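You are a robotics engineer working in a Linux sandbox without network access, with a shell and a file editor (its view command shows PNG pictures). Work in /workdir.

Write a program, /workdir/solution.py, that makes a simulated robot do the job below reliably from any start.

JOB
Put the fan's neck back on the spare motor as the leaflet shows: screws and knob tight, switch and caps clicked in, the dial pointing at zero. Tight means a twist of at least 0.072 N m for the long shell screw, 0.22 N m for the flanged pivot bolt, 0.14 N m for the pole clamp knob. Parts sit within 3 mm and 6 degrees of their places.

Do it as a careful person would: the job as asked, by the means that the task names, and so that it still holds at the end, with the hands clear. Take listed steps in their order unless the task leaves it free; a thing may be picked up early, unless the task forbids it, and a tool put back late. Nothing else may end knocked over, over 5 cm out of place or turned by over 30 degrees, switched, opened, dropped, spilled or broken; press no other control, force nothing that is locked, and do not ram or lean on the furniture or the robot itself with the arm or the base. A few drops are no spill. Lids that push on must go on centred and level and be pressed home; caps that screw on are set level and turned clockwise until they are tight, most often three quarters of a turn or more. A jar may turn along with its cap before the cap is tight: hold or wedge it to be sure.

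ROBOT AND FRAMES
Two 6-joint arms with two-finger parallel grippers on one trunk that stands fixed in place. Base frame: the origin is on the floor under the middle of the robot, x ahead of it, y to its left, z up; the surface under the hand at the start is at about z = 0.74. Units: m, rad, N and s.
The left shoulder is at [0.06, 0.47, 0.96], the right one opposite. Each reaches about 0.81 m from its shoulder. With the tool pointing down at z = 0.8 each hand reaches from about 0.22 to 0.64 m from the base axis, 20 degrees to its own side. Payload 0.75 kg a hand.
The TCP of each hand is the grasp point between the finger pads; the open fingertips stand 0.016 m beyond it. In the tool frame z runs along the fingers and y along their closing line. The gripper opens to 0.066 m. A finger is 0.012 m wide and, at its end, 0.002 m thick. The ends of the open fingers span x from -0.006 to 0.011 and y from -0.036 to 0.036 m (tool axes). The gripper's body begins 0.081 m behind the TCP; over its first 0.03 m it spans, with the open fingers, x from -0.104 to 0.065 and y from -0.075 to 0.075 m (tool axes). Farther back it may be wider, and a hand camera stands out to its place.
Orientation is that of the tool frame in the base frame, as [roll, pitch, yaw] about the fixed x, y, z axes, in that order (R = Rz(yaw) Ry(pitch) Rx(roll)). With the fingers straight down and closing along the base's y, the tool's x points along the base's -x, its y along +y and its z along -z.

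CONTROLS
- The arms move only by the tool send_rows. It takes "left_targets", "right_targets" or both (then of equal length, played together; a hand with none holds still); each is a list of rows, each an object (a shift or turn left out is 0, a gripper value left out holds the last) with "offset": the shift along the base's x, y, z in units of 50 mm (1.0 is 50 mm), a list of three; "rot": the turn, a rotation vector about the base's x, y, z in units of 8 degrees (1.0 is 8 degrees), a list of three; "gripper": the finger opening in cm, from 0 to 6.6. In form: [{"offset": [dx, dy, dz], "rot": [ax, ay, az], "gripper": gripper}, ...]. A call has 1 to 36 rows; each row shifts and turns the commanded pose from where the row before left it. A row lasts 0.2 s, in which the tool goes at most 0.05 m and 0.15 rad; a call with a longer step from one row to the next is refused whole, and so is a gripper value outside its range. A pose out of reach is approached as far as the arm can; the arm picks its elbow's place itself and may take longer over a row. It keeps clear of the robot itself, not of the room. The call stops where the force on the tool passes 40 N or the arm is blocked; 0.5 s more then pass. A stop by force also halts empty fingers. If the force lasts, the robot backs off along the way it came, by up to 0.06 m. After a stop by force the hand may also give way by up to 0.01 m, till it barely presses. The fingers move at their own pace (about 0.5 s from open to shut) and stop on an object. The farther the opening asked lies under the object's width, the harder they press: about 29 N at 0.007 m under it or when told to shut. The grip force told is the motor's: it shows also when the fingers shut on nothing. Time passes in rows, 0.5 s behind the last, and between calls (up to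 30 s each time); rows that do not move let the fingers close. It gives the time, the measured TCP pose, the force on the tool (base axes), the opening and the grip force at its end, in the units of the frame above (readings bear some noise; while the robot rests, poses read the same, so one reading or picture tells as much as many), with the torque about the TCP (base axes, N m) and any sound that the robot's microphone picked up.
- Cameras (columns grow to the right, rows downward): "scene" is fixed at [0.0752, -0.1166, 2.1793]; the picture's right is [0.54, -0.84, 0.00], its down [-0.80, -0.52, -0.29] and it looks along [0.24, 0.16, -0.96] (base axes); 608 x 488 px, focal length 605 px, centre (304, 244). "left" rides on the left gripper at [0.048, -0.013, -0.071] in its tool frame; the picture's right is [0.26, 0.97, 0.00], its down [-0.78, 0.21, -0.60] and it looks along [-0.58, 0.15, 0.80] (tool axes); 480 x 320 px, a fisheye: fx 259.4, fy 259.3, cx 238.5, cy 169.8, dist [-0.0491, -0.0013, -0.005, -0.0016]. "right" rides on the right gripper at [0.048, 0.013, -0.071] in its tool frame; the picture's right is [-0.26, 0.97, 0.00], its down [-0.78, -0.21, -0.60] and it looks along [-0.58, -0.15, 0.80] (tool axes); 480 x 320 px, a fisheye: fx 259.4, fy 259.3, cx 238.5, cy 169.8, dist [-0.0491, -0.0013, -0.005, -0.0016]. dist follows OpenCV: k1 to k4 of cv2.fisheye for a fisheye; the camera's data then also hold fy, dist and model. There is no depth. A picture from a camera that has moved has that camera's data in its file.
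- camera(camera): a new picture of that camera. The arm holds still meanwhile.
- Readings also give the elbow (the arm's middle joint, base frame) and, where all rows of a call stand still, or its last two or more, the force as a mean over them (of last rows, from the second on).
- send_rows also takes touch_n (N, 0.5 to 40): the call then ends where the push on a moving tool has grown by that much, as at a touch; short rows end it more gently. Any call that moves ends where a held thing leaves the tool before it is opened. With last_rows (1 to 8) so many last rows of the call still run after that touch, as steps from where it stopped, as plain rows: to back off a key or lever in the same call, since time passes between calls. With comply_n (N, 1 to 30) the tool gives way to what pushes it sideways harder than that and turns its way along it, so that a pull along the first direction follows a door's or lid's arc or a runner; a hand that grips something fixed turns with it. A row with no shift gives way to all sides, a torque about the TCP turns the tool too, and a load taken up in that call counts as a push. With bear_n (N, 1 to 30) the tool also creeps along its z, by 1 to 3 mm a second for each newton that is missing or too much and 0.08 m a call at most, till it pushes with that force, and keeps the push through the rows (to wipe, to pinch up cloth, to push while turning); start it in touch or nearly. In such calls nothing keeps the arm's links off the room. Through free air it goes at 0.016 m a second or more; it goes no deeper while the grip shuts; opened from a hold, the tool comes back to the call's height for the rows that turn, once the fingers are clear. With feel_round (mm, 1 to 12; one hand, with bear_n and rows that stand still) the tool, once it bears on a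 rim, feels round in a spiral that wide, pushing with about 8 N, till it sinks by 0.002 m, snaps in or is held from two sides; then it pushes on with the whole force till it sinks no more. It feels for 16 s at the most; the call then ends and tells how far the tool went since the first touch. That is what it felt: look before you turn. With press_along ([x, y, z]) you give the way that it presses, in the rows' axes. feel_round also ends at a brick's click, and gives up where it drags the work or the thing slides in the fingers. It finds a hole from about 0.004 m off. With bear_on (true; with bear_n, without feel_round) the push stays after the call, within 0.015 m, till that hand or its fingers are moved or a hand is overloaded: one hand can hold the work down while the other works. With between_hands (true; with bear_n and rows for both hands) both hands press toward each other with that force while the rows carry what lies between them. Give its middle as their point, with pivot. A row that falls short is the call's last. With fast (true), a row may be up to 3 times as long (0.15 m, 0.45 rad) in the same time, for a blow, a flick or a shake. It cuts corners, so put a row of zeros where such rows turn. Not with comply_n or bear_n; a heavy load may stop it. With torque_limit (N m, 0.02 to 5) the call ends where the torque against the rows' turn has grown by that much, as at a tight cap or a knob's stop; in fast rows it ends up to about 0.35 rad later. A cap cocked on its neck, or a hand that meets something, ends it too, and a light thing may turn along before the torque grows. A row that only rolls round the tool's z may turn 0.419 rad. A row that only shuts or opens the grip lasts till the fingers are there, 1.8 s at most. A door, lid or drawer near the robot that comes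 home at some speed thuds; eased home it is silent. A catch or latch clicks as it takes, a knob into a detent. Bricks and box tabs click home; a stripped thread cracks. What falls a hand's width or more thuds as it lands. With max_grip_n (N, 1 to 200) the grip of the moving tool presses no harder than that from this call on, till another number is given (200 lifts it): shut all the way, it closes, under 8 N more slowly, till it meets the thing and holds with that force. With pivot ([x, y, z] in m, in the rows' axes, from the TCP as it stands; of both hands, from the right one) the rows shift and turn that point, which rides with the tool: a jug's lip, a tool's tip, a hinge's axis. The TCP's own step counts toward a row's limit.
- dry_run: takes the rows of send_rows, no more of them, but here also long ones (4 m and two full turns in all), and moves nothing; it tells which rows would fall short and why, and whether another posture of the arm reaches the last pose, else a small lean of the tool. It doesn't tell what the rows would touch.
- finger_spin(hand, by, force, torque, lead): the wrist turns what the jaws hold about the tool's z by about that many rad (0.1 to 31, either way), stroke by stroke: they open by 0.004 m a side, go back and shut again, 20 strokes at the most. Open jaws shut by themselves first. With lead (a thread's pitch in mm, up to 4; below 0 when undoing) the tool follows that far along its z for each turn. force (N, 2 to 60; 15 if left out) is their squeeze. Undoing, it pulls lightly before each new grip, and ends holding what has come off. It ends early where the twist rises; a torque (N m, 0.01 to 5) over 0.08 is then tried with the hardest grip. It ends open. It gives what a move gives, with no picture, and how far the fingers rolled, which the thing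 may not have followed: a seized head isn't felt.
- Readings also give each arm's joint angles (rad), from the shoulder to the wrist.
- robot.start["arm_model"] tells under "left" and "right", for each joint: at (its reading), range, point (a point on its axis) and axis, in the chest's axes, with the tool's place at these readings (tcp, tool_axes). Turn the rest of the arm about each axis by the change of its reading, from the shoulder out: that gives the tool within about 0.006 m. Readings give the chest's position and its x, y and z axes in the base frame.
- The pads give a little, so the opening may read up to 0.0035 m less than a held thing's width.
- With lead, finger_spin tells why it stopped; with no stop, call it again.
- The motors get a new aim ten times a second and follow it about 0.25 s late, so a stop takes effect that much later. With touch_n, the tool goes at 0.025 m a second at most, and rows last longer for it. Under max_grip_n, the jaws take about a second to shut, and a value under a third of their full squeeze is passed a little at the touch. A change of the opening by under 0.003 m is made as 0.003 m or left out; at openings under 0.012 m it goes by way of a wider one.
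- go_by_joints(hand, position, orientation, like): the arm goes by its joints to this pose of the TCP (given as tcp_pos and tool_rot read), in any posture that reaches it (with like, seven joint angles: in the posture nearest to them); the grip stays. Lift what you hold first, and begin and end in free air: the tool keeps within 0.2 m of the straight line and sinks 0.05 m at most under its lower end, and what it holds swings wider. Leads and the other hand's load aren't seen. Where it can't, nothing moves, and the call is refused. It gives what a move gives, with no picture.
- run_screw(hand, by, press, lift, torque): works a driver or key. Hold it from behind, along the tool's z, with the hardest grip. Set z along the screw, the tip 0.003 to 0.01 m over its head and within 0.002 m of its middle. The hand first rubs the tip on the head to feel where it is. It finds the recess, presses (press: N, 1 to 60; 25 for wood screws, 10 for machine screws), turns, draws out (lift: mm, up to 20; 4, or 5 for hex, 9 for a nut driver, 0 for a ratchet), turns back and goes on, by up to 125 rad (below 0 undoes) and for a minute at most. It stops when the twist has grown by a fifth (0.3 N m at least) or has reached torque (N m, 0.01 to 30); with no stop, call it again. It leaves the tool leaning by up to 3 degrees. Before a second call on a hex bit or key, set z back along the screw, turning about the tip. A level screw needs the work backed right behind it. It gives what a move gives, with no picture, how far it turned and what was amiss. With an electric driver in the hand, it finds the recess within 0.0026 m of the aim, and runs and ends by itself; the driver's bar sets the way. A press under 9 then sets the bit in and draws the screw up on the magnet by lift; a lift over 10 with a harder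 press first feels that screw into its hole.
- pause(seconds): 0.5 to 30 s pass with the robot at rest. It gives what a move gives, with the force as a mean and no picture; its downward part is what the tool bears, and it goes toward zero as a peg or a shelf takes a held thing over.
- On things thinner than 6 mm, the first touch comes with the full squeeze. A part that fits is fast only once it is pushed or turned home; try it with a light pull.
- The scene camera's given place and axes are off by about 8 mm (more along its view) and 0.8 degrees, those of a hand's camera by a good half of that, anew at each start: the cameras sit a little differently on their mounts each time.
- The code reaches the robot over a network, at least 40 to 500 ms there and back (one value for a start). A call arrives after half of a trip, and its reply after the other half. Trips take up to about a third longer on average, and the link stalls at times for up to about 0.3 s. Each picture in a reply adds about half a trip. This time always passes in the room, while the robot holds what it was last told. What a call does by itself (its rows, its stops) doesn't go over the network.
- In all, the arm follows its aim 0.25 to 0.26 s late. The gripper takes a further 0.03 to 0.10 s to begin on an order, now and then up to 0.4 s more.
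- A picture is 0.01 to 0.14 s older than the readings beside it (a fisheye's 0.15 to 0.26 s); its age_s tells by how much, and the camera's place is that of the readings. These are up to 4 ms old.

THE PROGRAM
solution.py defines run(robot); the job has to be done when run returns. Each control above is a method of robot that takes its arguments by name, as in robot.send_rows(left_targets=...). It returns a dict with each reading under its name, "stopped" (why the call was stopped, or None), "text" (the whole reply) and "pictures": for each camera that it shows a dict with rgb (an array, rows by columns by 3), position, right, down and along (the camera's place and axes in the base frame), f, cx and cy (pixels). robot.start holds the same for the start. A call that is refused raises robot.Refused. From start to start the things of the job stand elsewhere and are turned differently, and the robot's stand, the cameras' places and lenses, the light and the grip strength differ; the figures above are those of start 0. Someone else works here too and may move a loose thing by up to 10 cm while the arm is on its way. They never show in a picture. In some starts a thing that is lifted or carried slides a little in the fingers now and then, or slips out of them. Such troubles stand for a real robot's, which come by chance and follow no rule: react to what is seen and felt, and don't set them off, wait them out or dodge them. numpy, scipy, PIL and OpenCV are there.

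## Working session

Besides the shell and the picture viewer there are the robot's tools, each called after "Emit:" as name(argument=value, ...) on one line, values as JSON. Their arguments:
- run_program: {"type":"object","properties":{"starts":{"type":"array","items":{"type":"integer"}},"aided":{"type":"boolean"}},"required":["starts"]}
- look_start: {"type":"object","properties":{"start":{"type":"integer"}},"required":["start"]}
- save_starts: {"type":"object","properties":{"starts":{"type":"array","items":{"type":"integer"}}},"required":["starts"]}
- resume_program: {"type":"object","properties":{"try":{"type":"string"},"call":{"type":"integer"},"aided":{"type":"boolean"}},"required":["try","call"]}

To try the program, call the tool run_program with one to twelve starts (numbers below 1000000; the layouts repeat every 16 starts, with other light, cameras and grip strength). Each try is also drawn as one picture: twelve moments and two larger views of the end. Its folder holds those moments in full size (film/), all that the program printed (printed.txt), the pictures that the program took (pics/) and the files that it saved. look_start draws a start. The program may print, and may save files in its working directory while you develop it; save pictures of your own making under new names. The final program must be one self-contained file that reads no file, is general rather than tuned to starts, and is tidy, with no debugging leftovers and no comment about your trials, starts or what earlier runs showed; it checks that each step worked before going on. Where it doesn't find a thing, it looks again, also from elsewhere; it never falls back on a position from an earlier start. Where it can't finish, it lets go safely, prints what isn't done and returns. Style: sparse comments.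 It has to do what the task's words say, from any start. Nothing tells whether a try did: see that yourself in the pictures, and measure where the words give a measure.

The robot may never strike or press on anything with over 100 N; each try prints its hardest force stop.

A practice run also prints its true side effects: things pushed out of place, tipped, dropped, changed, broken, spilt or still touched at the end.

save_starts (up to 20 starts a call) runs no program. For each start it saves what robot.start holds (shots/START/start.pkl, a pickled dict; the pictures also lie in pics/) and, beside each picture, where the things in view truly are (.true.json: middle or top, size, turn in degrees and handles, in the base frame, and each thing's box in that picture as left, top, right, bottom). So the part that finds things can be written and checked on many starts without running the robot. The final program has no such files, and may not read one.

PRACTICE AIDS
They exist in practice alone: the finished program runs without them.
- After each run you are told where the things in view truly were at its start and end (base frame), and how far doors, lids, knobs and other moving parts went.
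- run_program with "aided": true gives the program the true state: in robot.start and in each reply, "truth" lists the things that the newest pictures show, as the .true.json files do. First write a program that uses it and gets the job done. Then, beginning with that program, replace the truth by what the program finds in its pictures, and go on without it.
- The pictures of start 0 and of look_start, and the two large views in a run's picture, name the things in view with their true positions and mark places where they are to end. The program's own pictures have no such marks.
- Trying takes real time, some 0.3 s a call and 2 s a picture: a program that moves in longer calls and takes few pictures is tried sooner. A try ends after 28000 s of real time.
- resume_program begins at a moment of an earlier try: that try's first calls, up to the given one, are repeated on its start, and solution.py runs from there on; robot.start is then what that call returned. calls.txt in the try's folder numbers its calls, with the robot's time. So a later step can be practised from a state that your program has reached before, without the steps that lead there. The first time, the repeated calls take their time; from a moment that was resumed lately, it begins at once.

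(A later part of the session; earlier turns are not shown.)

Emit:
run_program(starts=[501,503,504,507,508,509,510,511,512,515])

```text
start 501: the program ran to its end; ended at 4006 s after 1879 calls; force stops 0; side effects: none; picture: runs/051_start501/film.png
truly, at the start (base frame, m): toothed tilt ring middle [0.304, -0.081, 0.744], turned 172.0 degrees; lower neck shell middle [0.396, 0.304, 0.757], turned -92.0 degrees; black capacitor middle [0.427, -0.306, 0.755], turned 100.0 degrees; orange terminal block middle [0.515, 0.048, 0.752], turned 177.0 degrees; black pole sleeve middle [0.31, 0.212, 0.756], turned 105.0 degrees; upper neck shell middle [0.43, 0.453, 0.758], turned 58.0 degrees; red fibre washer middle [0.322, -0.14, 0.747], turned -113.0 degrees; rotary speed switch middle [0.474, -0.047, 0.754], turned 62.0 degrees; long shell screw middle [0.555, -0.042, 0.766], turned -90.0 degrees; long shell screw middle [0.555, -0.07, 0.766], turned -90.0 degrees; flanged pivot bolt middle [0.376, 0.124, 0.757], turned -104.0 degrees; grey pivot cap middle [0.399, -0.101, 0.747], turned -168.0 degrees; pointer dial middle [0.435, -0.234, 0.751], turned -80.0 degrees; rubber cord bush middle [0.483, -0.139, 0.749], turned -112.0 degrees; pole clamp knob middle [0.632, -0.196, 0.753], turned 147.0 degrees; yellow cross screwdriver middle [0.519, -0.225, 0.848], turned 83.0 degrees
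truly, at the end (base frame, m): toothed tilt ring middle [0.511, 0.13, 0.802], turned -142.0 degrees; lower neck shell middle [0.429, 0.131, 0.803], turned -91.0 degrees; upper neck shell middle [0.409, 0.131, 0.834], turned -90.0 degrees; red fibre washer middle [0.51, 0.13, 0.818], turned -53.0 degrees; flanged pivot bolt middle [0.375, 0.124, 0.757], turned -132.0 degrees; grey pivot cap middle [0.399, -0.101, 0.747], turned -168.0 degrees; pointer dial middle [0.435, -0.234, 0.751], turned -80.0 degrees; rubber cord bush middle [0.483, -0.139, 0.749], turned -112.0 degrees; pole clamp knob middle [0.632, -0.196, 0.753], turned 147.0 degrees; yellow cross screwdriver middle [0.519, -0.226, 0.848], turned 90.0 degrees; new propeller middle [0.368, -0.616, 0.757], turned -40.0 degrees
FAILED bolt the pivot bolt can't be found
et('mark',s.n)>CFG.get('calls',260): raise SystemExit('limit')
                                                                                             ^^^^^^^^^^^^^^^^^^^^^^^^^
SystemExit: limit

start 503: the program ran to its end; ended at 1933 s after 1277 calls; force stops 13, the hardest at 49 N; side effects: neck driver is still touched; picture: runs/051_start503/film.png
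truly, at the start (base frame, m): toothed tilt ring middle [0.298, 0.03, 0.744], turned -64.0 degrees; lower neck shell middle [0.412, 0.389, 0.757], turned 90.0 degrees; black capacitor middle [0.454, -0.03, 0.755], turned -50.0 degrees; orange terminal block middle [0.441, 0.087, 0.752], turned 76.0 degrees; black pole sleeve middle [0.396, 0.021, 0.756], turned 86.0 degrees; upper neck shell middle [0.439, 0.626, 0.758], turned -145.0 degrees; red fibre washer middle [0.271, -0.096, 0.742], turned -62.0 degrees; rotary speed switch middle [0.518, 0.112, 0.754], turned 90.0 degrees; flanged pivot bolt middle [0.408, 0.101, 0.755], turned -7.0 degrees; grey pivot cap middle [0.361, -0.043, 0.747], turned -80.0 degrees; pointer dial middle [0.458, -0.167, 0.751], turned 1.0 degrees; rubber cord bush middle [0.289, 0.131, 0.749], turned -165.0 degrees; pole clamp knob middle [0.644, -0.033, 0.753], turned 115.0 degrees; yellow cross screwdriver middle [0.519, -0.125, 0.848], turned 83.0 degrees
truly, at the end (base frame, m): toothed tilt ring middle [0.51, 0.23, 0.802], turned -3.0 degrees; lower neck shell middle [0.43, 0.231, 0.803], turned -91.0 degrees; upper neck shell middle [0.409, 0.232, 0.834], turned -91.0 degrees; red fibre washer middle [0.51, 0.23, 0.818], turned -2.0 degrees; rotary speed switch middle [0.438, 0.231, 0.827], turned -91.0 degrees; long shell screw middle [0.439, 0.266, 0.827], turned -93.0 degrees; long shell screw middle [0.438, 0.196, 0.827], turned -29.0 degrees; flanged pivot bolt middle [0.51, 0.23, 0.811], turned -30.0 degrees; grey pivot cap middle [0.51, 0.23, 0.823], turned -35.0 degrees; pointer dial middle [0.458, -0.167, 0.751], turned 1.0 degrees; rubber cord bush middle [0.467, 0.231, 0.856], turned -140.0 degrees; pole clamp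 knob middle [0.64, -0.035, 0.754], turned 117.0 degrees; yellow cross screwdriver middle [0.52, -0.127, 0.848], turned 95.0 degrees
FAILED knob the right arm was stopped
FAILED dial the right arm was stopped

start 504: the program ran to its end; ended at 1971 s after 1434 calls; force stops 0; side effects: none; picture: runs/051_start504/film.png
truly, at the start (base frame, m): toothed tilt ring middle [0.298, -0.193, 0.744], turned -39.0 degrees; lower neck shell middle [0.359, 0.344, 0.757], turned 55.0 degrees; black capacitor middle [0.509, 0.315, 0.755], turned -6.0 degrees; orange terminal block middle [0.44, -0.035, 0.752], turned 152.0 degrees; black pole sleeve middle [0.622, 0.04, 0.756], turned 44.0 degrees; upper neck shell middle [0.349, 0.564, 0.758], turned 127.0 degrees; red fibre washer middle [0.266, -0.04, 0.742], turned -85.0 degrees; rotary speed switch middle [0.474, 0.119, 0.754], turned 52.0 degrees; flanged pivot bolt middle [0.317, -0.027, 0.747], turned 148.0 degrees; grey pivot cap middle [0.38, 0.023, 0.747], turned -152.0 degrees; pointer dial middle [0.531, -0.202, 0.751], turned -5.0 degrees; rubber cord bush middle [0.308, 0.013, 0.749], turned -105.0 degrees; pole clamp knob middle [0.497, -0.057, 0.753], turned 174.0 degrees; yellow cross screwdriver middle [0.519, -0.125, 0.848], turned 83.0 degrees; new propeller middle [0.368, -0.516, 0.757], turned -40.0 degrees
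truly, at the end (base frame, m): toothed tilt ring middle [0.51, 0.23, 0.802], turned 2.0 degrees; lower neck shell middle [0.429, 0.231, 0.803], turned -90.0 degrees; upper neck shell middle [0.409, 0.231, 0.834], turned -90.0 degrees; long shell screw middle [0.438, 0.266, 0.827], turned -134.0 degrees; grey pivot cap middle [0.51, 0.23, 0.823], turned -93.0 degrees; pointer dial middle [0.438, 0.231, 0.858], turned -89.0 degrees; rubber cord bush middle [0.467, 0.231, 0.856], turned -82.0 degrees; pole clamp knob middle [0.358, 0.232, 0.85], turned 143.0 degrees; new propeller middle [0.368, -0.516, 0.757], turned -40.0 degrees; black guard pin middle [0.391, -0.71, 0.876], turned -90.0 degrees; cracked propeller middle [0.458, -0.829, 0.874], turned -70.0 degrees; small rear guard middle [0.465, -0.82, 0.855], turned -90.0 degrees; small guard nut middle [0.455, -0.82, 0.842], turned -90.0 degrees; yellow cross screwdriver middle [0.519, -0.126, 0.848], turned 74.0 degrees; leaflet middle [0.674, 0.61, 0.873], turned -96.0 degrees

start 507: the program ran to its end; ended at 2173 s after 1420 calls; force stops 1, the hardest at 40 N; side effects: none; picture: runs/051_start507/film.png
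truly, at the start (base frame, m): toothed tilt ring middle [0.48, -0.148, 0.744], turned 77.0 degrees; lower neck shell middle [0.579, 0.463, 0.757], turned 180.0 degrees; black capacitor middle [0.44, 0.468, 0.755], turned -3.0 degrees; orange terminal block middle [0.471, 0.213, 0.752], turned -41.0 degrees; black pole sleeve middle [0.334, -0.083, 0.756], turned 46.0 degrees; upper neck shell middle [0.424, 0.646, 0.758], turned 12.0 degrees; red fibre washer middle [0.352, -0.013, 0.742], turned -76.0 degrees; rotary speed switch middle [0.478, 0.143, 0.754], turned 128.0 degrees; long shell screw middle [0.555, 0.108, 0.766], turned -90.0 degrees; long shell screw middle [0.555, 0.08, 0.766], turned -90.0 degrees; flanged pivot bolt middle [0.305, 0.044, 0.747], turned 63.0 degrees; grey pivot cap middle [0.276, 0.044, 0.747], turned -110.0 degrees; pointer dial middle [0.473, 0.058, 0.751], turned 1.0 degrees; rubber cord bush middle [0.347, 0.178, 0.755], turned -87.0 degrees; pole clamp knob middle [0.467, -0.021, 0.753], turned -137.0 degrees; yellow cross screwdriver middle [0.519, -0.075, 0.848], turned 83.0 degrees
truly, at the end (base frame, m): toothed tilt ring middle [0.51, 0.279, 0.802], turned 179.0 degrees; lower neck shell middle [0.429, 0.281, 0.803], turned -91.0 degrees; black pole sleeve middle [0.365, 0.281, 0.816], turned 89.0 degrees; upper neck shell middle [0.409, 0.281, 0.834], turned -91.0 degrees; long shell screw middle [0.439, 0.316, 0.827], turned -91.0 degrees; grey pivot cap middle [0.51, 0.28, 0.823], turned -50.0 degrees; pointer dial middle [0.438, 0.281, 0.858], turned -91.0 degrees; rubber cord bush middle [0.467, 0.28, 0.856], turned -75.0 degrees; pole clamp knob middle [0.358, 0.282, 0.85], turned 42.0 degrees; black guard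 pin middle [0.391, -0.66, 0.876], turned -90.0 degrees; new propeller middle [0.368, -0.466, 0.757], turned -40.0 degrees; cracked propeller middle [0.458, -0.779, 0.874], turned -70.0 degrees; small rear guard middle [0.465, -0.77, 0.855], turned -90.0 degrees; small guard nut middle [0.455, -0.77, 0.842], turned -90.0 degrees; black guard pin middle [0.392, -0.88, 0.876], turned -90.0 degrees

start 508: the program ran to its end; ended at 1865 s after 1367 calls; force stops 0; side effects: none; picture: runs/051_start508/film.png
truly, at the start (base frame, m): toothed tilt ring middle [0.296, -0.024, 0.744], turned 44.0 degrees; lower neck shell middle [0.415, 0.333, 0.757], turned -118.0 degrees; black capacitor middle [0.49, -0.031, 0.755], turned -98.0 degrees; orange terminal block middle [0.303, 0.2, 0.752], turned 54.0 degrees; black pole sleeve middle [0.628, 0.032, 0.756], turned -171.0 degrees; upper neck shell middle [0.361, 0.579, 0.758], turned -83.0 degrees; red fibre washer middle [0.38, -0.013, 0.742], turned -93.0 degrees; rotary speed switch middle [0.498, 0.118, 0.754], turned 153.0 degrees; flanged pivot bolt middle [0.321, 0.035, 0.749], turned -100.0 degrees; grey pivot cap middle [0.442, -0.158, 0.747], turned -40.0 degrees; pointer dial middle [0.404, -0.072, 0.751], turned -119.0 degrees; rubber cord bush middle [0.403, -0.266, 0.749], turned -106.0 degrees; pole clamp knob middle [0.638, -0.11, 0.753], turned -64.0 degrees; yellow cross screwdriver middle [0.519, -0.175, 0.848], turned 83.0 degrees
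truly, at the end (base frame, m): toothed tilt ring middle [0.51, 0.18, 0.802], turned 105.0 degrees; lower neck shell middle [0.429, 0.181, 0.803], turned -91.0 degrees; upper neck shell middle [0.409, 0.181, 0.834], turned -91.0 degrees; long shell screw middle [0.438, 0.216, 0.827], turned -122.0 degrees; grey pivot cap middle [0.51, 0.18, 0.823], turned 35.0 degrees; pointer dial middle [0.438, 0.181, 0.858], turned -90.0 degrees; rubber cord bush middle [0.467, 0.18, 0.856], turned -41.0 degrees; pole clamp knob middle [0.358, 0.182, 0.85], turned -14.0 degrees; new propeller middle [0.368, -0.566, 0.757], turned -40.0 degrees; black guard pin middle [0.392, -0.76, 0.876], turned -90.0 degrees; yellow cross screwdriver middle [0.522, -0.172, 0.848], turned 135.0 degrees; leaflet middle [0.656, 0.563, 0.873], turned -88.0 degrees

start 509: the program ran to its end; ended at 2033 s after 1461 calls; force stops 0; side effects: none; picture: runs/051_start509/film.png
truly, at the start (base frame, m): toothed tilt ring middle [0.695, -0.307, 0.744], turned -5.0 degrees; lower neck shell middle [0.494, 0.167, 0.757], turned -82.0 degrees; black capacitor middle [0.384, -0.395, 0.755], turned 152.0 degrees; orange terminal block middle [0.328, 0.12, 0.752], turned 139.0 degrees; black pole sleeve middle [0.663, -0.205, 0.756], turned -48.0 degrees; upper neck shell middle [0.404, 0.382, 0.758], turned 144.0 degrees; red fibre washer middle [0.334, -0.329, 0.742], turned -103.0 degrees; rotary speed switch middle [0.484, -0.085, 0.754], turned -2.0 degrees; long shell screw middle [0.555, -0.142, 0.766], turned -90.0 degrees; flanged pivot bolt middle [0.66, -0.267, 0.747], turned -81.0 degrees; grey pivot cap middle [0.385, -0.244, 0.747], turned 70.0 degrees;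 pointer dial middle [0.5, -0.264, 0.751], turned 38.0 degrees; rubber cord bush middle [0.521, -0.136, 0.749], turned 126.0 degrees; pole clamp knob middle [0.482, -0.19, 0.753], turned 154.0 degrees; yellow cross screwdriver middle [0.519, -0.325, 0.848], turned 83.0 degrees
truly, at the end (base frame, m): toothed tilt ring middle [0.51, 0.03, 0.802], turned -20.0 degrees; lower neck shell middle [0.429, 0.031, 0.803], turned -91.0 degrees; upper neck shell middle [0.409, 0.032, 0.834], turned -91.0 degrees; rotary speed switch middle [0.438, 0.031, 0.827], turned -92.0 degrees; long shell screw middle [0.439, 0.066, 0.827], turned -43.0 degrees; long shell screw middle [0.438, -0.004, 0.827], turned -103.0 degrees; grey pivot cap middle [0.51, 0.03, 0.823], turned -26.0 degrees; pointer dial middle [0.438, 0.031, 0.858], turned -90.0 degrees; rubber cord bush middle [0.467, 0.031, 0.856], turned 171.0 degrees; pole clamp knob middle [0.358, 0.032, 0.85], turned 179.0 degrees; yellow cross screwdriver middle [0.52, -0.325, 0.848], turned 96.0 degrees; new propeller middle [0.368, -0.716, 0.757], turned -40.0 degrees

start 510: the program ran to its end; ended at 2382 s after 1749 calls; force stops 0; side effects: none; picture: runs/051_start510/film.png
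truly, at the start (base frame, m): toothed tilt ring middle [0.347, -0.323, 0.744], turned 141.0 degrees; lower neck shell middle [0.423, 0.301, 0.757], turned 161.0 degrees; black capacitor middle [0.568, 0.009, 0.755], turned 92.0 degrees; orange terminal block middle [0.289, 0.163, 0.752], turned 127.0 degrees; black pole sleeve middle [0.448, -0.385, 0.756], turned 113.0 degrees; upper neck shell middle [0.472, 0.559, 0.758], turned -120.0 degrees; red fibre washer middle [0.443, -0.14, 0.742], turned -83.0 degrees; rotary speed switch middle [0.473, 0.048, 0.754], turned -173.0 degrees; long shell screw middle [0.555, -0.042, 0.766], turned -90.0 degrees; long shell screw middle [0.555, -0.07, 0.766], turned -90.0 degrees; flanged pivot bolt middle [0.405, -0.259, 0.747], turned -166.0 degrees; grey pivot cap middle [0.268, -0.076, 0.747], turned -19.0 degrees; pointer dial middle [0.424, -0.085, 0.751], turned -84.0 degrees; rubber cord bush middle [0.519, 0.004, 0.749], turned 130.0 degrees; pole clamp knob middle [0.65, -0.16, 0.753], turned 57.0 degrees; yellow cross screwdriver middle [0.519, -0.225, 0.848], turned 83.0 degrees
truly, at the end (base frame, m): toothed tilt ring middle [0.51, 0.13, 0.802], turned -117.0 degrees; lower neck shell middle [0.43, 0.131, 0.803], turned -91.0 degrees; upper neck shell middle [0.409, 0.132, 0.834], turned -91.0 degrees; long shell screw middle [0.439, 0.166, 0.827], turned -103.0 degrees; grey pivot cap middle [0.51, 0.13, 0.823], turned 56.0 degrees; pointer dial middle [0.439, 0.131, 0.858], turned -91.0 degrees; rubber cord bush middle [0.467, 0.131, 0.856], turned 133.0 degrees; pole clamp knob middle [0.358, 0.132, 0.85], turned 134.0 degrees; new propeller middle [0.368, -0.616, 0.757], turned -40.0 degrees;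 yellow cross screwdriver middle [0.519, -0.226, 0.848], turned 80.0 degrees; black guard pin middle [0.391, -0.81, 0.876], turned -90.0 degrees

start 511: the program ran to its end; ended at 2105 s after 1433 calls; force stops 0; side effects: none; picture: runs/051_start511/film.png
truly, at the start (base frame, m): toothed tilt ring middle [0.386, -0.28, 0.744], turned -112.0 degrees; lower neck shell middle [0.445, 0.368, 0.757], turned -53.0 degrees; black capacitor middle [0.381, 0.058, 0.755], turned 163.0 degrees; orange terminal block middle [0.383, -0.027, 0.752], turned 95.0 degrees; black pole sleeve middle [0.26, 0.284, 0.756], turned -175.0 degrees; upper neck shell middle [0.329, 0.558, 0.758], turned 104.0 degrees; red fibre washer middle [0.307, -0.085, 0.742], turned -62.0 degrees; rotary speed switch middle [0.451, 0.046, 0.754], turned -146.0 degrees; long shell screw middle [0.505, 0.008, 0.766], turned -90.0 degrees; long shell screw middle [0.505, -0.02, 0.766], turned -90.0 degrees; flanged pivot bolt middle [0.542, -0.093, 0.747], turned 16.0 degrees; grey pivot cap middle [0.367, -0.108, 0.747], turned 79.0 degrees; pointer dial middle [0.428, -0.107, 0.751], turned -122.0 degrees; rubber cord bush middle [0.29, 0.116, 0.749], turned -1.0 degrees; pole clamp knob middle [0.531, -0.16, 0.753], turned 46.0 degrees; yellow cross screwdriver middle [0.469, -0.175, 0.848], turned 83.0 degrees
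truly, at the end (base frame, m): toothed tilt ring middle [0.46, 0.181, 0.802], turned -54.0 degrees; lower neck shell middle [0.379, 0.181, 0.803], turned -90.0 degrees; black pole sleeve middle [0.316, 0.181, 0.816], turned -90.0 degrees; upper neck shell middle [0.359, 0.18, 0.834], turned -90.0 degrees; long shell screw middle [0.389, 0.216, 0.827], turned -105.0 degrees; grey pivot cap middle [0.46, 0.18, 0.823], turned 139.0 degrees; pointer dial middle [0.388, 0.181, 0.858], turned -90.0 degrees; rubber cord bush middle [0.417, 0.18, 0.856], turned 19.0 degrees; pole clamp knob middle [0.308, 0.181, 0.85], turned 4.0 degrees; new propeller middle [0.318, -0.566, 0.757], turned -40.0 degrees; black guard pin middle [0.341, -0.76, 0.876], turned -90.0 degrees; yellow cross screwdriver middle [0.47, -0.176, 0.848], turned 96.0 degrees; cracked propeller middle [0.408, -0.879, 0.874], turned -70.0 degrees; small rear guard middle [0.415, -0.87, 0.855], turned -90.0 degrees; small guard nut middle [0.405, -0.87, 0.842], turned -90.0 degrees

start 512: the program ran to its end; ended at 2365 s after 1533 calls; force stops 0; side effects: none; picture: runs/051_start512/film.png
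truly, at the start (base frame, m): toothed tilt ring middle [0.457, -0.153, 0.744], turned -11.0 degrees; lower neck shell middle [0.422, 0.265, 0.757], turned -178.0 degrees; black capacitor middle [0.443, -0.033, 0.755], turned 148.0 degrees; orange terminal block middle [0.651, -0.177, 0.752], turned 129.0 degrees; black pole sleeve middle [0.282, 0.139, 0.756], turned 0.0 degrees; upper neck shell middle [0.369, 0.482, 0.758], turned 23.0 degrees; red fibre washer middle [0.305, -0.096, 0.742], turned -71.0 degrees; rotary speed switch middle [0.507, 0.049, 0.754], turned -71.0 degrees; flanged pivot bolt middle [0.441, 0.069, 0.747], turned 49.0 degrees; grey pivot cap middle [0.361, -0.179, 0.747], turned -90.0 degrees; pointer dial middle [0.364, -0.094, 0.751], turned -29.0 degrees; rubber cord bush middle [0.26, -0.222, 0.749], turned -77.0 degrees; pole clamp knob middle [0.555, -0.134, 0.769], turned -90.0 degrees; yellow cross screwdriver middle [0.519, -0.225, 0.848], turned 83.0 degrees
truly, at the end (base frame, m): toothed tilt ring middle [0.51, 0.13, 0.802], turned 92.0 degrees; lower neck shell middle [0.429, 0.131, 0.803], turned -91.0 degrees; upper neck shell middle [0.409, 0.131, 0.834], turned -91.0 degrees; long shell screw middle [0.438, 0.166, 0.827], turned -131.0 degrees; grey pivot cap middle [0.51, 0.13, 0.823], turned -14.0 degrees; pointer dial middle [0.438, 0.131, 0.858], turned -91.0 degrees; rubber cord bush middle [0.467, 0.13, 0.856], turned -29.0 degrees; pole clamp knob middle [0.358, 0.132, 0.85], turned 0.0 degrees; new propeller middle [0.368, -0.616, 0.757], turned -40.0 degrees; yellow cross screwdriver middle [0.522, -0.223, 0.848], turned 119.0 degrees; leaflet middle [0.703, 0.499, 0.873], turned -81.0 degrees

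start 515: the program ran to its end; ended at 1841 s after 1355 calls; force stops 1, the hardest at 62 N; side effects: none; picture: runs/051_start515/film.png
truly, at the start (base frame, m): toothed tilt ring middle [0.46, -0.199, 0.744], turned -86.0 degrees; lower neck shell middle [0.344, 0.428, 0.757], turned 116.0 degrees; black capacitor middle [0.279, 0.221, 0.755], turned -24.0 degrees; orange terminal block middle [0.409, 0.213, 0.752], turned -40.0 degrees; black pole sleeve middle [0.391, 0.043, 0.756], turned -176.0 degrees; upper neck shell middle [0.313, 0.626, 0.758], turned 71.0 degrees; red fibre washer middle [0.23, 0.034, 0.742], turned -117.0 degrees; rotary speed switch middle [0.426, 0.125, 0.754], turned 141.0 degrees; long shell screw middle [0.505, 0.108, 0.766], turned -90.0 degrees; long shell screw middle [0.505, 0.08, 0.766], turned -90.0 degrees; flanged pivot bolt middle [0.525, -0.015, 0.747], turned -140.0 degrees; grey pivot cap middle [0.384, -0.057, 0.747], turned -66.0 degrees; pointer dial middle [0.46, 0.033, 0.751], turned -77.0 degrees; rubber cord bush middle [0.297, 0.071, 0.749], turned 103.0 degrees; pole clamp knob middle [0.587, 0.036, 0.753], turned -15.0 degrees; yellow cross screwdriver middle [0.469, -0.075, 0.848], turned 83.0 degrees
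truly, at the end (base frame, m): toothed tilt ring middle [0.46, 0.279, 0.802], turned 3.0 degrees; lower neck shell middle [0.379, 0.279, 0.803], turned -90.0 degrees; black pole sleeve middle [0.313, 0.28, 0.816], turned -90.0 degrees; upper neck shell middle [0.358, 0.28, 0.834], turned -90.0 degrees; long shell screw middle [0.388, 0.244, 0.827], turned -38.0 degrees; grey pivot cap middle [0.46, 0.28, 0.823], turned -6.0 degrees; pointer dial middle [0.388, 0.279, 0.858], turned -92.0 degrees; rubber cord bush middle [0.416, 0.28, 0.856], turned 132.0 degrees; pole clamp knob middle [0.307, 0.28, 0.85], turned -45.0 degrees; new propeller middle [0.318, -0.466, 0.757], turned -40.0 degrees; cracked propeller middle [0.408, -0.779, 0.874], turned -70.0 degrees; small rear guard middle [0.415, -0.77, 0.855], turned -90.0 degrees; leaflet middle [0.613, 0.643, 0.873], turned -92.0 degrees; black guard pin middle [0.532, -0.77, 0.876], turned -90.0 degrees
```

```bash
cd /workdir; cat /tmp/synth1.txt | cut -c1-260; pgrep -af synth
```

```text
6 [0.51 0.24] takes 21 92s sleeve:c7 sp1 b10.0
7 [0.46 0.18] takes 20 89s 
8 [0.52 0.29] takes 19 63s 
9 [0.46 0.28] takes 18 70s 
10 [0.52 0.18] takes 20 77s 
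11 [0.51 0.24] takes 20 94s bolt:c17 sp-2 b2.5
12 [0.46 0.28] takes 21 63s 
13 [0.51 0.13] takes 21 81s 
14 [0.51 0.24] takes 19 38s 
15 [0.51 0.13] takes 23 84s 
16 [0.5  0.22] takes 24 69s 
17 [0.52 0.29] takes 21 69s T:there is no way to take the clamp knob | regain | T:there is no way to take the clamp knob | regain | knob:c21 sp-2 b2.5
18 [0.51 0.13] takes 23 60s 
19 [0.46 0.28] takes 19 39s 
20 [0.51 0.13] takes 22 72s 
21 [0.5  0.31] takes 19 41s 
22 [0.52 0.18] takes 20 109s T:there is no way to take the pole sleeve | regain | T:there is no way to take the pole sleeve | regain | T:there is no way to take the pole sleeve | regain | T:there is no way to take the pole sleeve | regain | T:there is no way t
23 [0.51 0.13] takes 23 69s 
24 [0.46 0.28] takes 21 68s 
25 [0.5  0.22] takes 19 48s 
26 [0.5  0.03] takes 18 51s 
27 [0.51 0.13] takes 24 74s 
28 [0.51 0.07] takes 26 92s 
29 [0.51 0.13] takes 22 59s 
30 [0.51 0.13] takes 21 55s 
31 [0.5  0.22] takes 22 54s 
32 [0.51 0.13] takes 23 72s 
33 [0.51 0.13] takes 26 110s 
34 [0.51 0.13] takes 26 83s 
35 [0.51 0.13] takes 21 80s 
36 [0.46 0.28] takes 21 54s 
37 [0.51 0.24] takes 21 65s knob:c17 sp1 b2.5
38 [0.46 0.29] takes 19 44s 
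39 [0.46 0.18] takes 19 84s 
40 [0.5  0.22] takes 21 52s 
41 [0.51 0.07] takes 22 57s 
42 [0.51 0.13] takes 21 56s 
43 [0.5  0.22] takes 18 36s 
44 [0.51 0.07] takes 24 59s 
45 [0.51 0.13] takes 22 54s 
46 [0.5  0.22] takes 19 44s 
47 [0.51 0.13] takes 22 58s 
48 [0.51 0.24] takes 17 73s T:there is no way to take the clamp knob | regain | T:there is no way to take the clamp knob | regain | T:there is no way to take the clamp knob | regain | T:there is no way to take the clamp knob | regain | T:there is no way to tak
49 [0.51 0.13] takes 20 53s 
50 [0.52 0.18] takes 21 52s bolt:c14 sp0 b2.5
51 [0.46 0.28] takes 19 50s 
52 [0.46 0.18] takes 21 67s 
53 [0.52 0.18] takes 21 35s 
54 [0.5  0.31] takes 18 30s bolt:c8 sp3 b2.5
55 [0.46 0.18] takes 20 50s 
56 [0.51 0.13] takes 22 53s 
57 [0.51 0.13] takes 20 44s 
58 [0.5  0.22] takes 21 42s 
59 [0.52 0.18] takes 21 50s 
60 [0.51 0.24] takes 20 45s 
61 [0.46 0.28] takes 17 32s 
62 [0.51 0.24] takes 19 76s T:there is no way to take the pivot bolt | regain | T:there is no way to take the pivot bolt | regain | T:there is no way to take the pivot bolt | regain | T:there is no way to take the pivot bolt | regain | T:there is no way to tak
63 [0.51 0.24] takes 18 39s 
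64 [0.5  0.22] takes 20 44s 
65 [0.51 0.24] takes 20 44s 
66 [0.46 0.18] takes 19 36s 
67 [0.52 0.18] takes 22 48s knob:c6 sp3 b7.0
68 [0.51 0.24] takes 19 34s sleeve:c16 sp-2 b8.5
69 [0.51 0.13] takes 23 51s 
70 [0.51 0.07] takes 25 65s 
71 [0.46 0.18] takes 20 26s 
72 [0.46 0.18] takes 20 55s 
73 [0.5  0.03] takes 19 42s 
74 [0.46 0.29] takes 19 41s 
75 [0.51 0.07] takes 22 51s 
```

```bash
cd /workdir; grep -E "seen bolt|rummaged|TROUBLE|route pivot|route.*bolt" runs/051_start501/log.txt | cut -c1-130 | head -30; echo; W=170 dev/L 051_start503 "STEP knob" "STEP dial" "peak" | head -50
```

```text
127 344s seen bolt False 
905 1531s TROUBLE the washer isn't where it was
977 1653s route pivot bolt 1.47 left via tilt 15 slope -1 w 8 open 15
988 1682s TROUBLE the pivot bolt isn't in the fingers
1001 1706s rummaged -0.32
1010 1725s rummaged -0.27
1019 1746s rummaged 0.54
1019 1746s route pivot bolt 1.80 left via tilt 25 slope -0 w 8 open 15
1022 1767s TROUBLE the pivot bolt isn't where it was
1035 1794s rummaged -0.39
1045 1821s rummaged 0.16
1054 1845s rummaged 0.20
1054 1845s route pivot bolt 1.66 left via tilt 23 slope 1 w 8 open 15
1057 1869s TROUBLE the pivot bolt isn't where it was
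1069 1891s rummaged 0.60
1078 1910s rummaged 0.43
1087 1930s rummaged 0.13
1105 1966s rummaged -0.41
1118 2009s rummaged 0
1130 2040s rummaged -0.08
1177 2160s rummaged 0.18
1197 2223s rummaged -0.02
1217 2277s rummaged 0.82
1217 2277s TROUBLE the pivot bolt can't be found
1232 2326s rummaged 0.27
1238 2344s rummaged 0.59
1247 2367s rummaged 0.42
1256 2387s rummaged 0.33
1275 2437s rummaged -0.02
1287 2461s rummaged 0.30

1180 1810s STEP knob real 2133 cpu 100
1180 1810s route clamp knob 8.36 right via tilt 55 slope 16 w 30 open 43
1185 1826s refine clamp knob n 68 score 0.58 moved 1.5,-0.3,0.3 0.1,-0.2,-1.1 
1190 1832s gripped -0.6,0.6,-0.3 rot 0.4,0.2,-0.3 F 3.0,3.6,-1.3 w 51.9 z 91.1
1197 1840s gripped -2.3,0.1,-3.1 rot -0.2,0.6,0.1 F -4.9,-6.1,-4.1 w 51.9 z 83.4
1203 1846s gripped -0.2,0.4,-0.2 rot 0.0,-0.1,0.2 F 8.9,9.1,-5.2 w 51.9 z 81.3
1204 1847s gripped 0.1,0.4,0.7 rot 0.2,-0.1,-0.0 F -15.0,-14.9,5.9 w 51.9 z 77.1
1209 1852s gripped -0.4,0.5,-0.1 rot 0.1,0.1,0.0 F 2.4,3.2,-3.6 w 51.9 z 71.3
1213 1856s gripped -0.3,-0.7,0.4 rot -0.2,0.1,-0.2 F 1.9,1.1,-1.1 w 51.9 z 66.9
1215 1859s gripped 0.3,-0.1,0.7 rot 0.1,0.0,0.0 F -6.2,-6.4,0.0 w 51.9 z 62.1
1222 1866s gripped -0.9,0.5,-0.5 rot 0.2,0.1,-0.1 F 2.2,3.3,-1.7 w 51.9 z 55.9
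1223 1867s gripped -0.3,-0.2,0.8 rot 0.1,-0.0,0.1 F -7.2,-6.9,6.3 w 51.9 z 52.2
1229 1874s gripped -0.2,-0.6,-0.6 rot -0.1,0.0,0.1 F 18.9,19.6,-12.4 w 51.9 z 45.8
1234 1879s gripped 0.7,-0.5,0.4 rot 0.1,0.0,-0.4 F -7.3,-7.9,0.0 w 51.9 z 41.8
1237 1882s settled -0.5,0.5,4.5 rot 0.6,0.1,0.3 F 0.4,0.8,-2.2 w 51.9 z 35.8
1241 1887s gripped -0.9,0.7,-1.9 rot 0.3,0.4,0.5 F -8.2,-8.8,5.7 w 31.3 z 29.5
1242 1888s TEXT stopped in row 3 (right hand): the force on the tool passed its limit at 40 N (the readings are from after the stop); the commanded pose is now the measur
1243 1890s TROUBLE the right arm was stopped
1245 1892s TEXT stopped in row 3 (right hand): the force on the tool passed its limit at 40 N (the readings are from after the stop); the commanded pose is now the measur
1246 1893s TROUBLE the right arm was stopped
1248 1895s TEXT stopped in row 3 (right hand): the force on the tool passed its limit at 40 N (the readings are from after the stop); the commanded pose is now the measur
1249 1896s TROUBLE the right arm was stopped
1251 1899s TEXT stopped in row 3 (right hand): the force on the tool passed its limit at 40 N (the readings are from after the stop); the commanded pose is now the measur
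1252 1900s TROUBLE the right arm was stopped
1254 1902s TEXT stopped in row 3 (right hand): the force on the tool passed its limit at 40 N (the readings are from after the stop); the commanded pose is now the measur
1255 1903s TROUBLE the right arm was stopped
1255 1903s FAILED knob the right arm was stopped
1257 1906s TEXT stopped in row 3 (right hand): the force on the tool passed its limit at 40 N (the readings are from after the stop); the commanded pose is now the measur
1258 1907s no withdraw the right arm was stopped
1258 1907s STEP dial real 2198 cpu 105
```

```bash
cd /workdir; ls; wc -l src/*; cat src/j_job.py
```

```text
cases
dev
pics
runs
shots
solution.py
src
src_031
src_033
src_034
src_035
src_037
src_038
src_040
src_040b
src_041
src_042
src_043
src_044
src_045
src_051
start0
v
   313 src/a_geom.py
   196 src/b_shapes.py
   195 src/c_vision.py
   370 src/d_arm.py
   174 src/e_parts.py
   205 src/f_room.py
   280 src/g_hands.py
   417 src/h_search.py
   263 src/i_driver.py
   280 src/j_job.py
  2693 total


# ---------------------------------------------------------------- the job

PUSH = 32
TIGHTENED_AFTER = dict(screw2=("screw1", "screw2"), bolt=("bolt",))


def washer_shows(T, picture):
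    """Whether a picture shows the red washer where the flange of a bolt at T would cover it."""
    X = apply(inv(picture.T) @ T, np.vstack([circle(radius, 25.3)[:, :3] for radius in (6, 7.5, 9)]))
    red, green, _ = cv2.remap(picture.rgb, picture.project(X)[None].astype("f4"), None, cv2.INTER_LINEAR)[0].T
    return np.mean((red > 1.6 * green) & ~picture.hidden(X, [])) > 0.08


class Job(Driving):
    def insert(self, arm, key, goal):
        """Sets the held part into its seat, feeling round for it where it doesn't go in; tells whether it did."""
        part, seat = arm.held, SEATS[key]
        spin = max(part.turns, key=lambda spin: np.trace(inv(goal) @ self.seat_of(key) @ spin))
        self.go(arm, self.hover(arm, goal @ inv(arm.grasp), arm.width, seat.entry - seat.drop + 18 * MM))
        arm.clicked = False
        for tries in range(12):
            self.check_seat(arm, key)
            aside = 3 * peck(tries + 1) if seat.blind else peck(part.misses)
            goal = self.placing(arm, pose(aside + EZ * seat.drop) @ self.seat_of(key) @ spin[None], seat.lead)
            if goal is None:
                break
            T, lead = lifted(goal, -seat.drop) @ inv(arm.grasp), apply(arm.grasp, seat.lead)
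            self.come_down(arm, lifted(T, seat.entry), 4 * MM, lead)
            note("picture", arm)
            arm.dip(lifted(T, seat.entry - 2.5 * MM), lead, 2)
            self.sink(arm, arm.height(T, lead) - (seat.drop or -1.5 * MM), lead)
            note("inserted", arm, T, lead)
            if arm.clicked or arm.height(T, lead) < seat.inside:
                if seat.push:
                    self.press(arm, PUSH, lead)
                    note("inserted", arm, T, lead)
                if seat.shallow and not arm.clicked:
                    break
                self.withdraw(arm)
                part.T, part.wound = self.seat_of(key) @ spin, 0
                return True
            part.misses += 1
            arm.glide(lifted(T, seat.entry + (8 + 6 * part.slender) * MM))
        arm.glide(self.hover(arm, arm.tool, arm.width, 10 * MM))
        return False

    def press_home(self, key):
        """Presses on a part's top with the fingertips; tells whether it clicked."""
        height, opening = SEATS[key].push
        arm, T = self.stance(apply(self.seat_of(key), EZ * height))
        self.go(arm, self.hover(arm, T, opening), opening)
        self.come_down(arm, T, 8 * MM, TIP, within=1 * MM)
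        arm.clicked = False
        self.sink(arm, 10 * MM, TIP)
        self.press(arm, PUSH, TIP)
        note("inserted", arm, T, TIP)
        self.withdraw(arm)
        return arm.clicked

    def paleness(self, part, T, pictures):
        """How much blue light the pixels of a part at T show, beside the palest ones in their pictures."""
        shares = []
        for picture in pictures:
            C = inv(picture.T) @ T
            rays = unit(apply(C, stencil(part)[0]))
            X = rays * np.minimum(part.shape.hit(inv(C)[:3, 3], rays @ C[:3, :3]), 1)[:, None]
            uv, blue = picture.project(X), picture.rgb[..., 2]
            u, v = uv[picture.inside(uv) & ~picture.hidden(X, self.things(part))].round().astype(int).T
            shares += list(blue[v, u] / np.percentile(blue, 98))
        return np.median(shares) if len(shares) > 8 else 0

    def recognise(self, part, T, pictures, mm, degrees):
        """A fit about a pose. An empty seat may have a part's outline, so it counts for nothing where a dark part would look pale."""
        fit = Fit(part.shape, T, part.doubt(T, mm, degrees), pictures, self.things(part), (3, 2, 1))
        if part.colour in (BLACK, RED, BROWN) and self.paleness(part, fit.T, pictures) > 0.45:
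            fit.score = 0.0
        return fit

    def astray(self, part, T, pictures, guesses):
        """The best fit of a part that may be off a pose; the more guesses, the farther off it is sought."""
        middle, size = apply(T, part.shape.middle), part.shape.radius / 12
        starts = [T, *(pose(size * (d[:3] * [1, 1, 0.5] + EZ)) @ about(middle, d[3:] * 10 * DEG) @ T for d in DRAWS[1:guesses])]
        return max((self.recognise(part, start, pictures, 3, 6) for start in starts), key=lambda fit: fit.score * fit.count ** 0.3)

    def seated(self, arm, key):
        """Looks whether a part sits in its place, in doubt from other sides too; if not, its pose is what the pictures show."""
        part, seat, pictures = self.parts[key], SEATS[key], [self.look(arm)]
        T = lifted(part.T, seat.thread.proud(part.wound) if seat.thread else 0)
        for again, least in ((True, 0.3), (False, 0.2)):
            home = self.recognise(part, T, pictures, (0.6, 0.6, 0.6 + 2 * bool(seat.thread)), 1)
            astray = self.astray(part, T, pictures, 1 if again or seat.thread else 24)
            note("refine", part, pictures, home)
            note("refine", part, pictures, astray)
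            near = norm(apply(astray.T - T, part.shape.middle)) < 2.5 * MM and angle(astray.T[:3, 2], T[:3, 2]) < 5
            good = home.score > max(least, 0.75 * astray.score) or near and astray.score > least
            good = good and not (key == "bolt" and washer_shows(home.T, pictures[0]))
            if good or not again:
                part.T = home.T if good else astray.T if astray.score > 0.18 else None
                part.sure = astray.score > 0.35 and (part.shape.radius > 28 * MM or not part.fumbles)
                return good
            pictures += self.tour(part.over(T, 15 * MM)[None], np.ones(1), 2, 0.12)

    def confirm(self, arm, key):
        self.parts[key].fitted = self.seated(arm, key) and (not SEATS[key].push or self.press_home(key))
        return self.parts[key].fitted

    def seats(self, key):
        return lifted(self.seat_of(key), SEATS[key].drop) @ self.parts[key].turns

    def advance(self, key):
        """Moves a part one leg toward its seat; tells whether it is in there now."""
        part, seat = self.parts[key], SEATS[key]
        if part.fitted:
            return True
        if part.T is None:
            self.regain(part)
        take, stops = self.route(part, self.seats(key))
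        note("route", part, take, stops)
        if not np.isfinite(take.cost):
            return self.make_room(key)
        self.take(part, take)
        goal = None if stops else self.placing(take.arm, self.seats(key), seat.lead)
        if goal is None or not self.insert(take.arm, key, goal):
            self.set_down(take.arm, stops or self.stops(part, self.seats(key), self.things()))
            if goal is not None and part.deceptive:
                self.regain(part)
            return False
        part.fitted, part.presses = take.arm.clicked, part.presses + bool(seat.push)
        return part.fitted or part.presses > 3 or self.confirm(take.arm, key)

    def move_aside(self, key, obstacles=()):
        part = self.parts[key]
        take = self.snatch(part, self.things(part))
        note("route", part, take, True)
        if not np.isfinite(take.cost):
            return self.make_room(key)
        things = [*self.things(), *obstacles]
        self.take(part, take)
        poses, there, _ = self.stops(part, part.T[None], things, (0.3, 0.38, -0.25))
        self.set_down(take.arm, (poses, there, 3 * (poses[:, 0, 2, 2] != part.stays[0][2, 2])))
        return True

    def make_room(self, key):
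        """Moves the loose part aside that lies nearest to one which can't be taken."""
        part = self.parts[key]
        gaps = {k: self.distance(apply(part.T, part.points), [(p.shape, p.T)]).min() for k, p in self.parts.items()
                if p is not part and p.T is not None and not p.fitted and k not in SCREW_HOLES}
        for other in sorted(gaps, key=gaps.get):
            if gaps[other] < FAR and np.isfinite(self.snatch(self.parts[other], self.things(self.parts[other])).cost):
                self.persist(other, self.move_aside)
                return False
        raise Trouble(f"there is no way to take the {part.name}")

    def clear_cradle(self):
        """Moves the parts aside that the shells would come to stand over."""
        lower = self.seat_of("lower")
        shells = [(self.parts["lower"].shape, lower), (self.parts["upper"].shape, lower @ SEATS["upper"].T)]
        fixed = self.things(*self.parts.values())
        for key, part in self.parts.items():
            if part.T is None or part.fitted or key in ("lower", *SCREW_HOLES):
                continue
            if self.distance(apply(part.T, part.points), shells, 0.13).min() < 0.12:
                later = self.snatch(part, fixed + shells[:1 + (SEATS[key].base != "lower")], 4)
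                if later.cost > self.snatch(part, fixed, 4).cost + 2:
                    self.persist(key, functools.partial(self.move_aside, obstacles=shells))

    def free_hand(self, arm, seats):
        """Sets down what a hand still holds after a mishap, unless it may have caught hold of something else; tells whether it did."""
        if arm.held is not None:
            arm.grip(0)
            alone = self.distance(apply(arm.tool, TIP), self.things()) > 12 * MM
            if arm.width > EMPTY and (alone or abs(arm.width - arm.span) < 2.5 * MM):
                arm.glide(self.hover(arm, arm.tool, arm.width, 10 * MM))
                self.check_grasp(arm, self.look(arm))
                self.set_down(arm, self.stops(arm.held, seats, self.things()))
                return True
        self.withdraw(arm)
        return False

    def retrieve_driver(self):
        """Finds the dropped screwdriver and stands it in its block again."""
        driver, homes = self.driver, self.bench.T @ DRIVER_HOLE @ self.driver.turns
        for arm in self.arms:
            if arm.held is not None or arm is self.busy:
                self.free_hand(arm, homes)
        self.regain(driver)
        for _ in range(5):
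            if angle(driver.T[:3, 2], EZ) < 15:
                self.dropped = False
                return
            take, stops = self.route(driver, homes)
            note("route", driver, take, stops)
            if np.isfinite(take.cost):
                self.take(driver, take)
                goal = None if stops else self.placing(take.arm, homes, EZ * COLLAR)
                if goal is None:
                    self.set_down(take.arm, stops or self.stops(driver, homes, self.things()))
                else:
                    self.sheathe_driver(take.arm, driver.facing(homes[0], goal))
        raise Trouble("the screwdriver has dropped")

    def recover(self, key):
        """Frees the hands after a mishap, and finds the part again."""
        part, arm = self.parts[key], self.busy
        holders = [arm for arm in self.arms if arm.held is self.driver]
        self.dropped |= bool(holders) and all(arm.width < EMPTY for arm in holders)
        if self.dropped:
            return self.retrieve_driver()
        if holders:
            if holders == [arm]:
                arm.rise(12 * MM)
            return
        if self.free_hand(arm, self.seats(key)) or part.fitted:
            return
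        part.sure, seat = False, self.seat_of(key)
        if part.T is not None and norm(apply(part.T - seat, part.shape.middle)[:2]) < max(8 * MM, part.shape.radius / 3):
            part.T = max(seat @ part.turns, key=lambda T: np.trace(inv(T) @ part.T))
            self.confirm(arm, key)
        if not (part.fitted or part.sure):
            self.regain(part)

    def persist(self, key, step):
        """Repeats a step till it tells that it is done, recovering from mishaps between."""
        mishaps, troubled = [], False
        note("key", key)
        for _ in range(20):
            try:
                if troubled:
                    self.recover(key)
                troubled = False
                if step(key):
                    return
            except (Trouble, self.robot.Refused) as trouble:
                note("TROUBLE", trouble)
                mishaps.append(str(trouble))
                troubled = True
                if len(mishaps) > 9 or mishaps.count(mishaps[-1]) > 4:
                    break
        raise Trouble(mishaps[-1] if mishaps else f"the {self.parts[key].name} doesn't go into its place")

    def mount(self, key):
        return self.advance(key) and (not SEATS[key].thread or self.twirl(key))

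    def fit_part(self, key):
        if key == "lower":
            self.clear_cradle()
        self.persist(key, self.mount)
        if not self.parts[key].fitted:
            raise Trouble(f"the {self.parts[key].name} sits in its place but doesn't click")
        for fastener in TIGHTENED_AFTER.get(key, ()):
            note("snapshot", "drive_" + fastener)
            self.persist(fastener, self.drive)
        self.persist(key, lambda _: self.stow_driver())

    def clear_hands(self):
        """Puts away whatever the hands hold, and takes them clear of the work."""
        with contextlib.suppress(Trouble, self.robot.Refused):
            self.stow_driver()
        for arm in sorted(self.arms, key=lambda arm: arm is not self.busy):
            self.busy = arm
            with contextlib.suppress(Trouble, self.robot.Refused):
                if arm.held is not None:
                    self.set_down(arm, self.stops(arm.held, arm.held.T[None], self.things()))
            with contextlib.suppress(Trouble, self.robot.Refused):
                self.park(arm)


def run(robot):
    job, steps = Job(robot), list(SEATS)
    try:
        job.survey()
        while steps:
            job.fit_part(steps[0])
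            steps.pop(0)
        print("The neck is on the motor.")
    except (Trouble, robot.Refused) as trouble:
        print(f"Stopped: {trouble}. Not done: {', '.join(job.parts[key].name for key in steps)}.")
    job.clear_hands()
```

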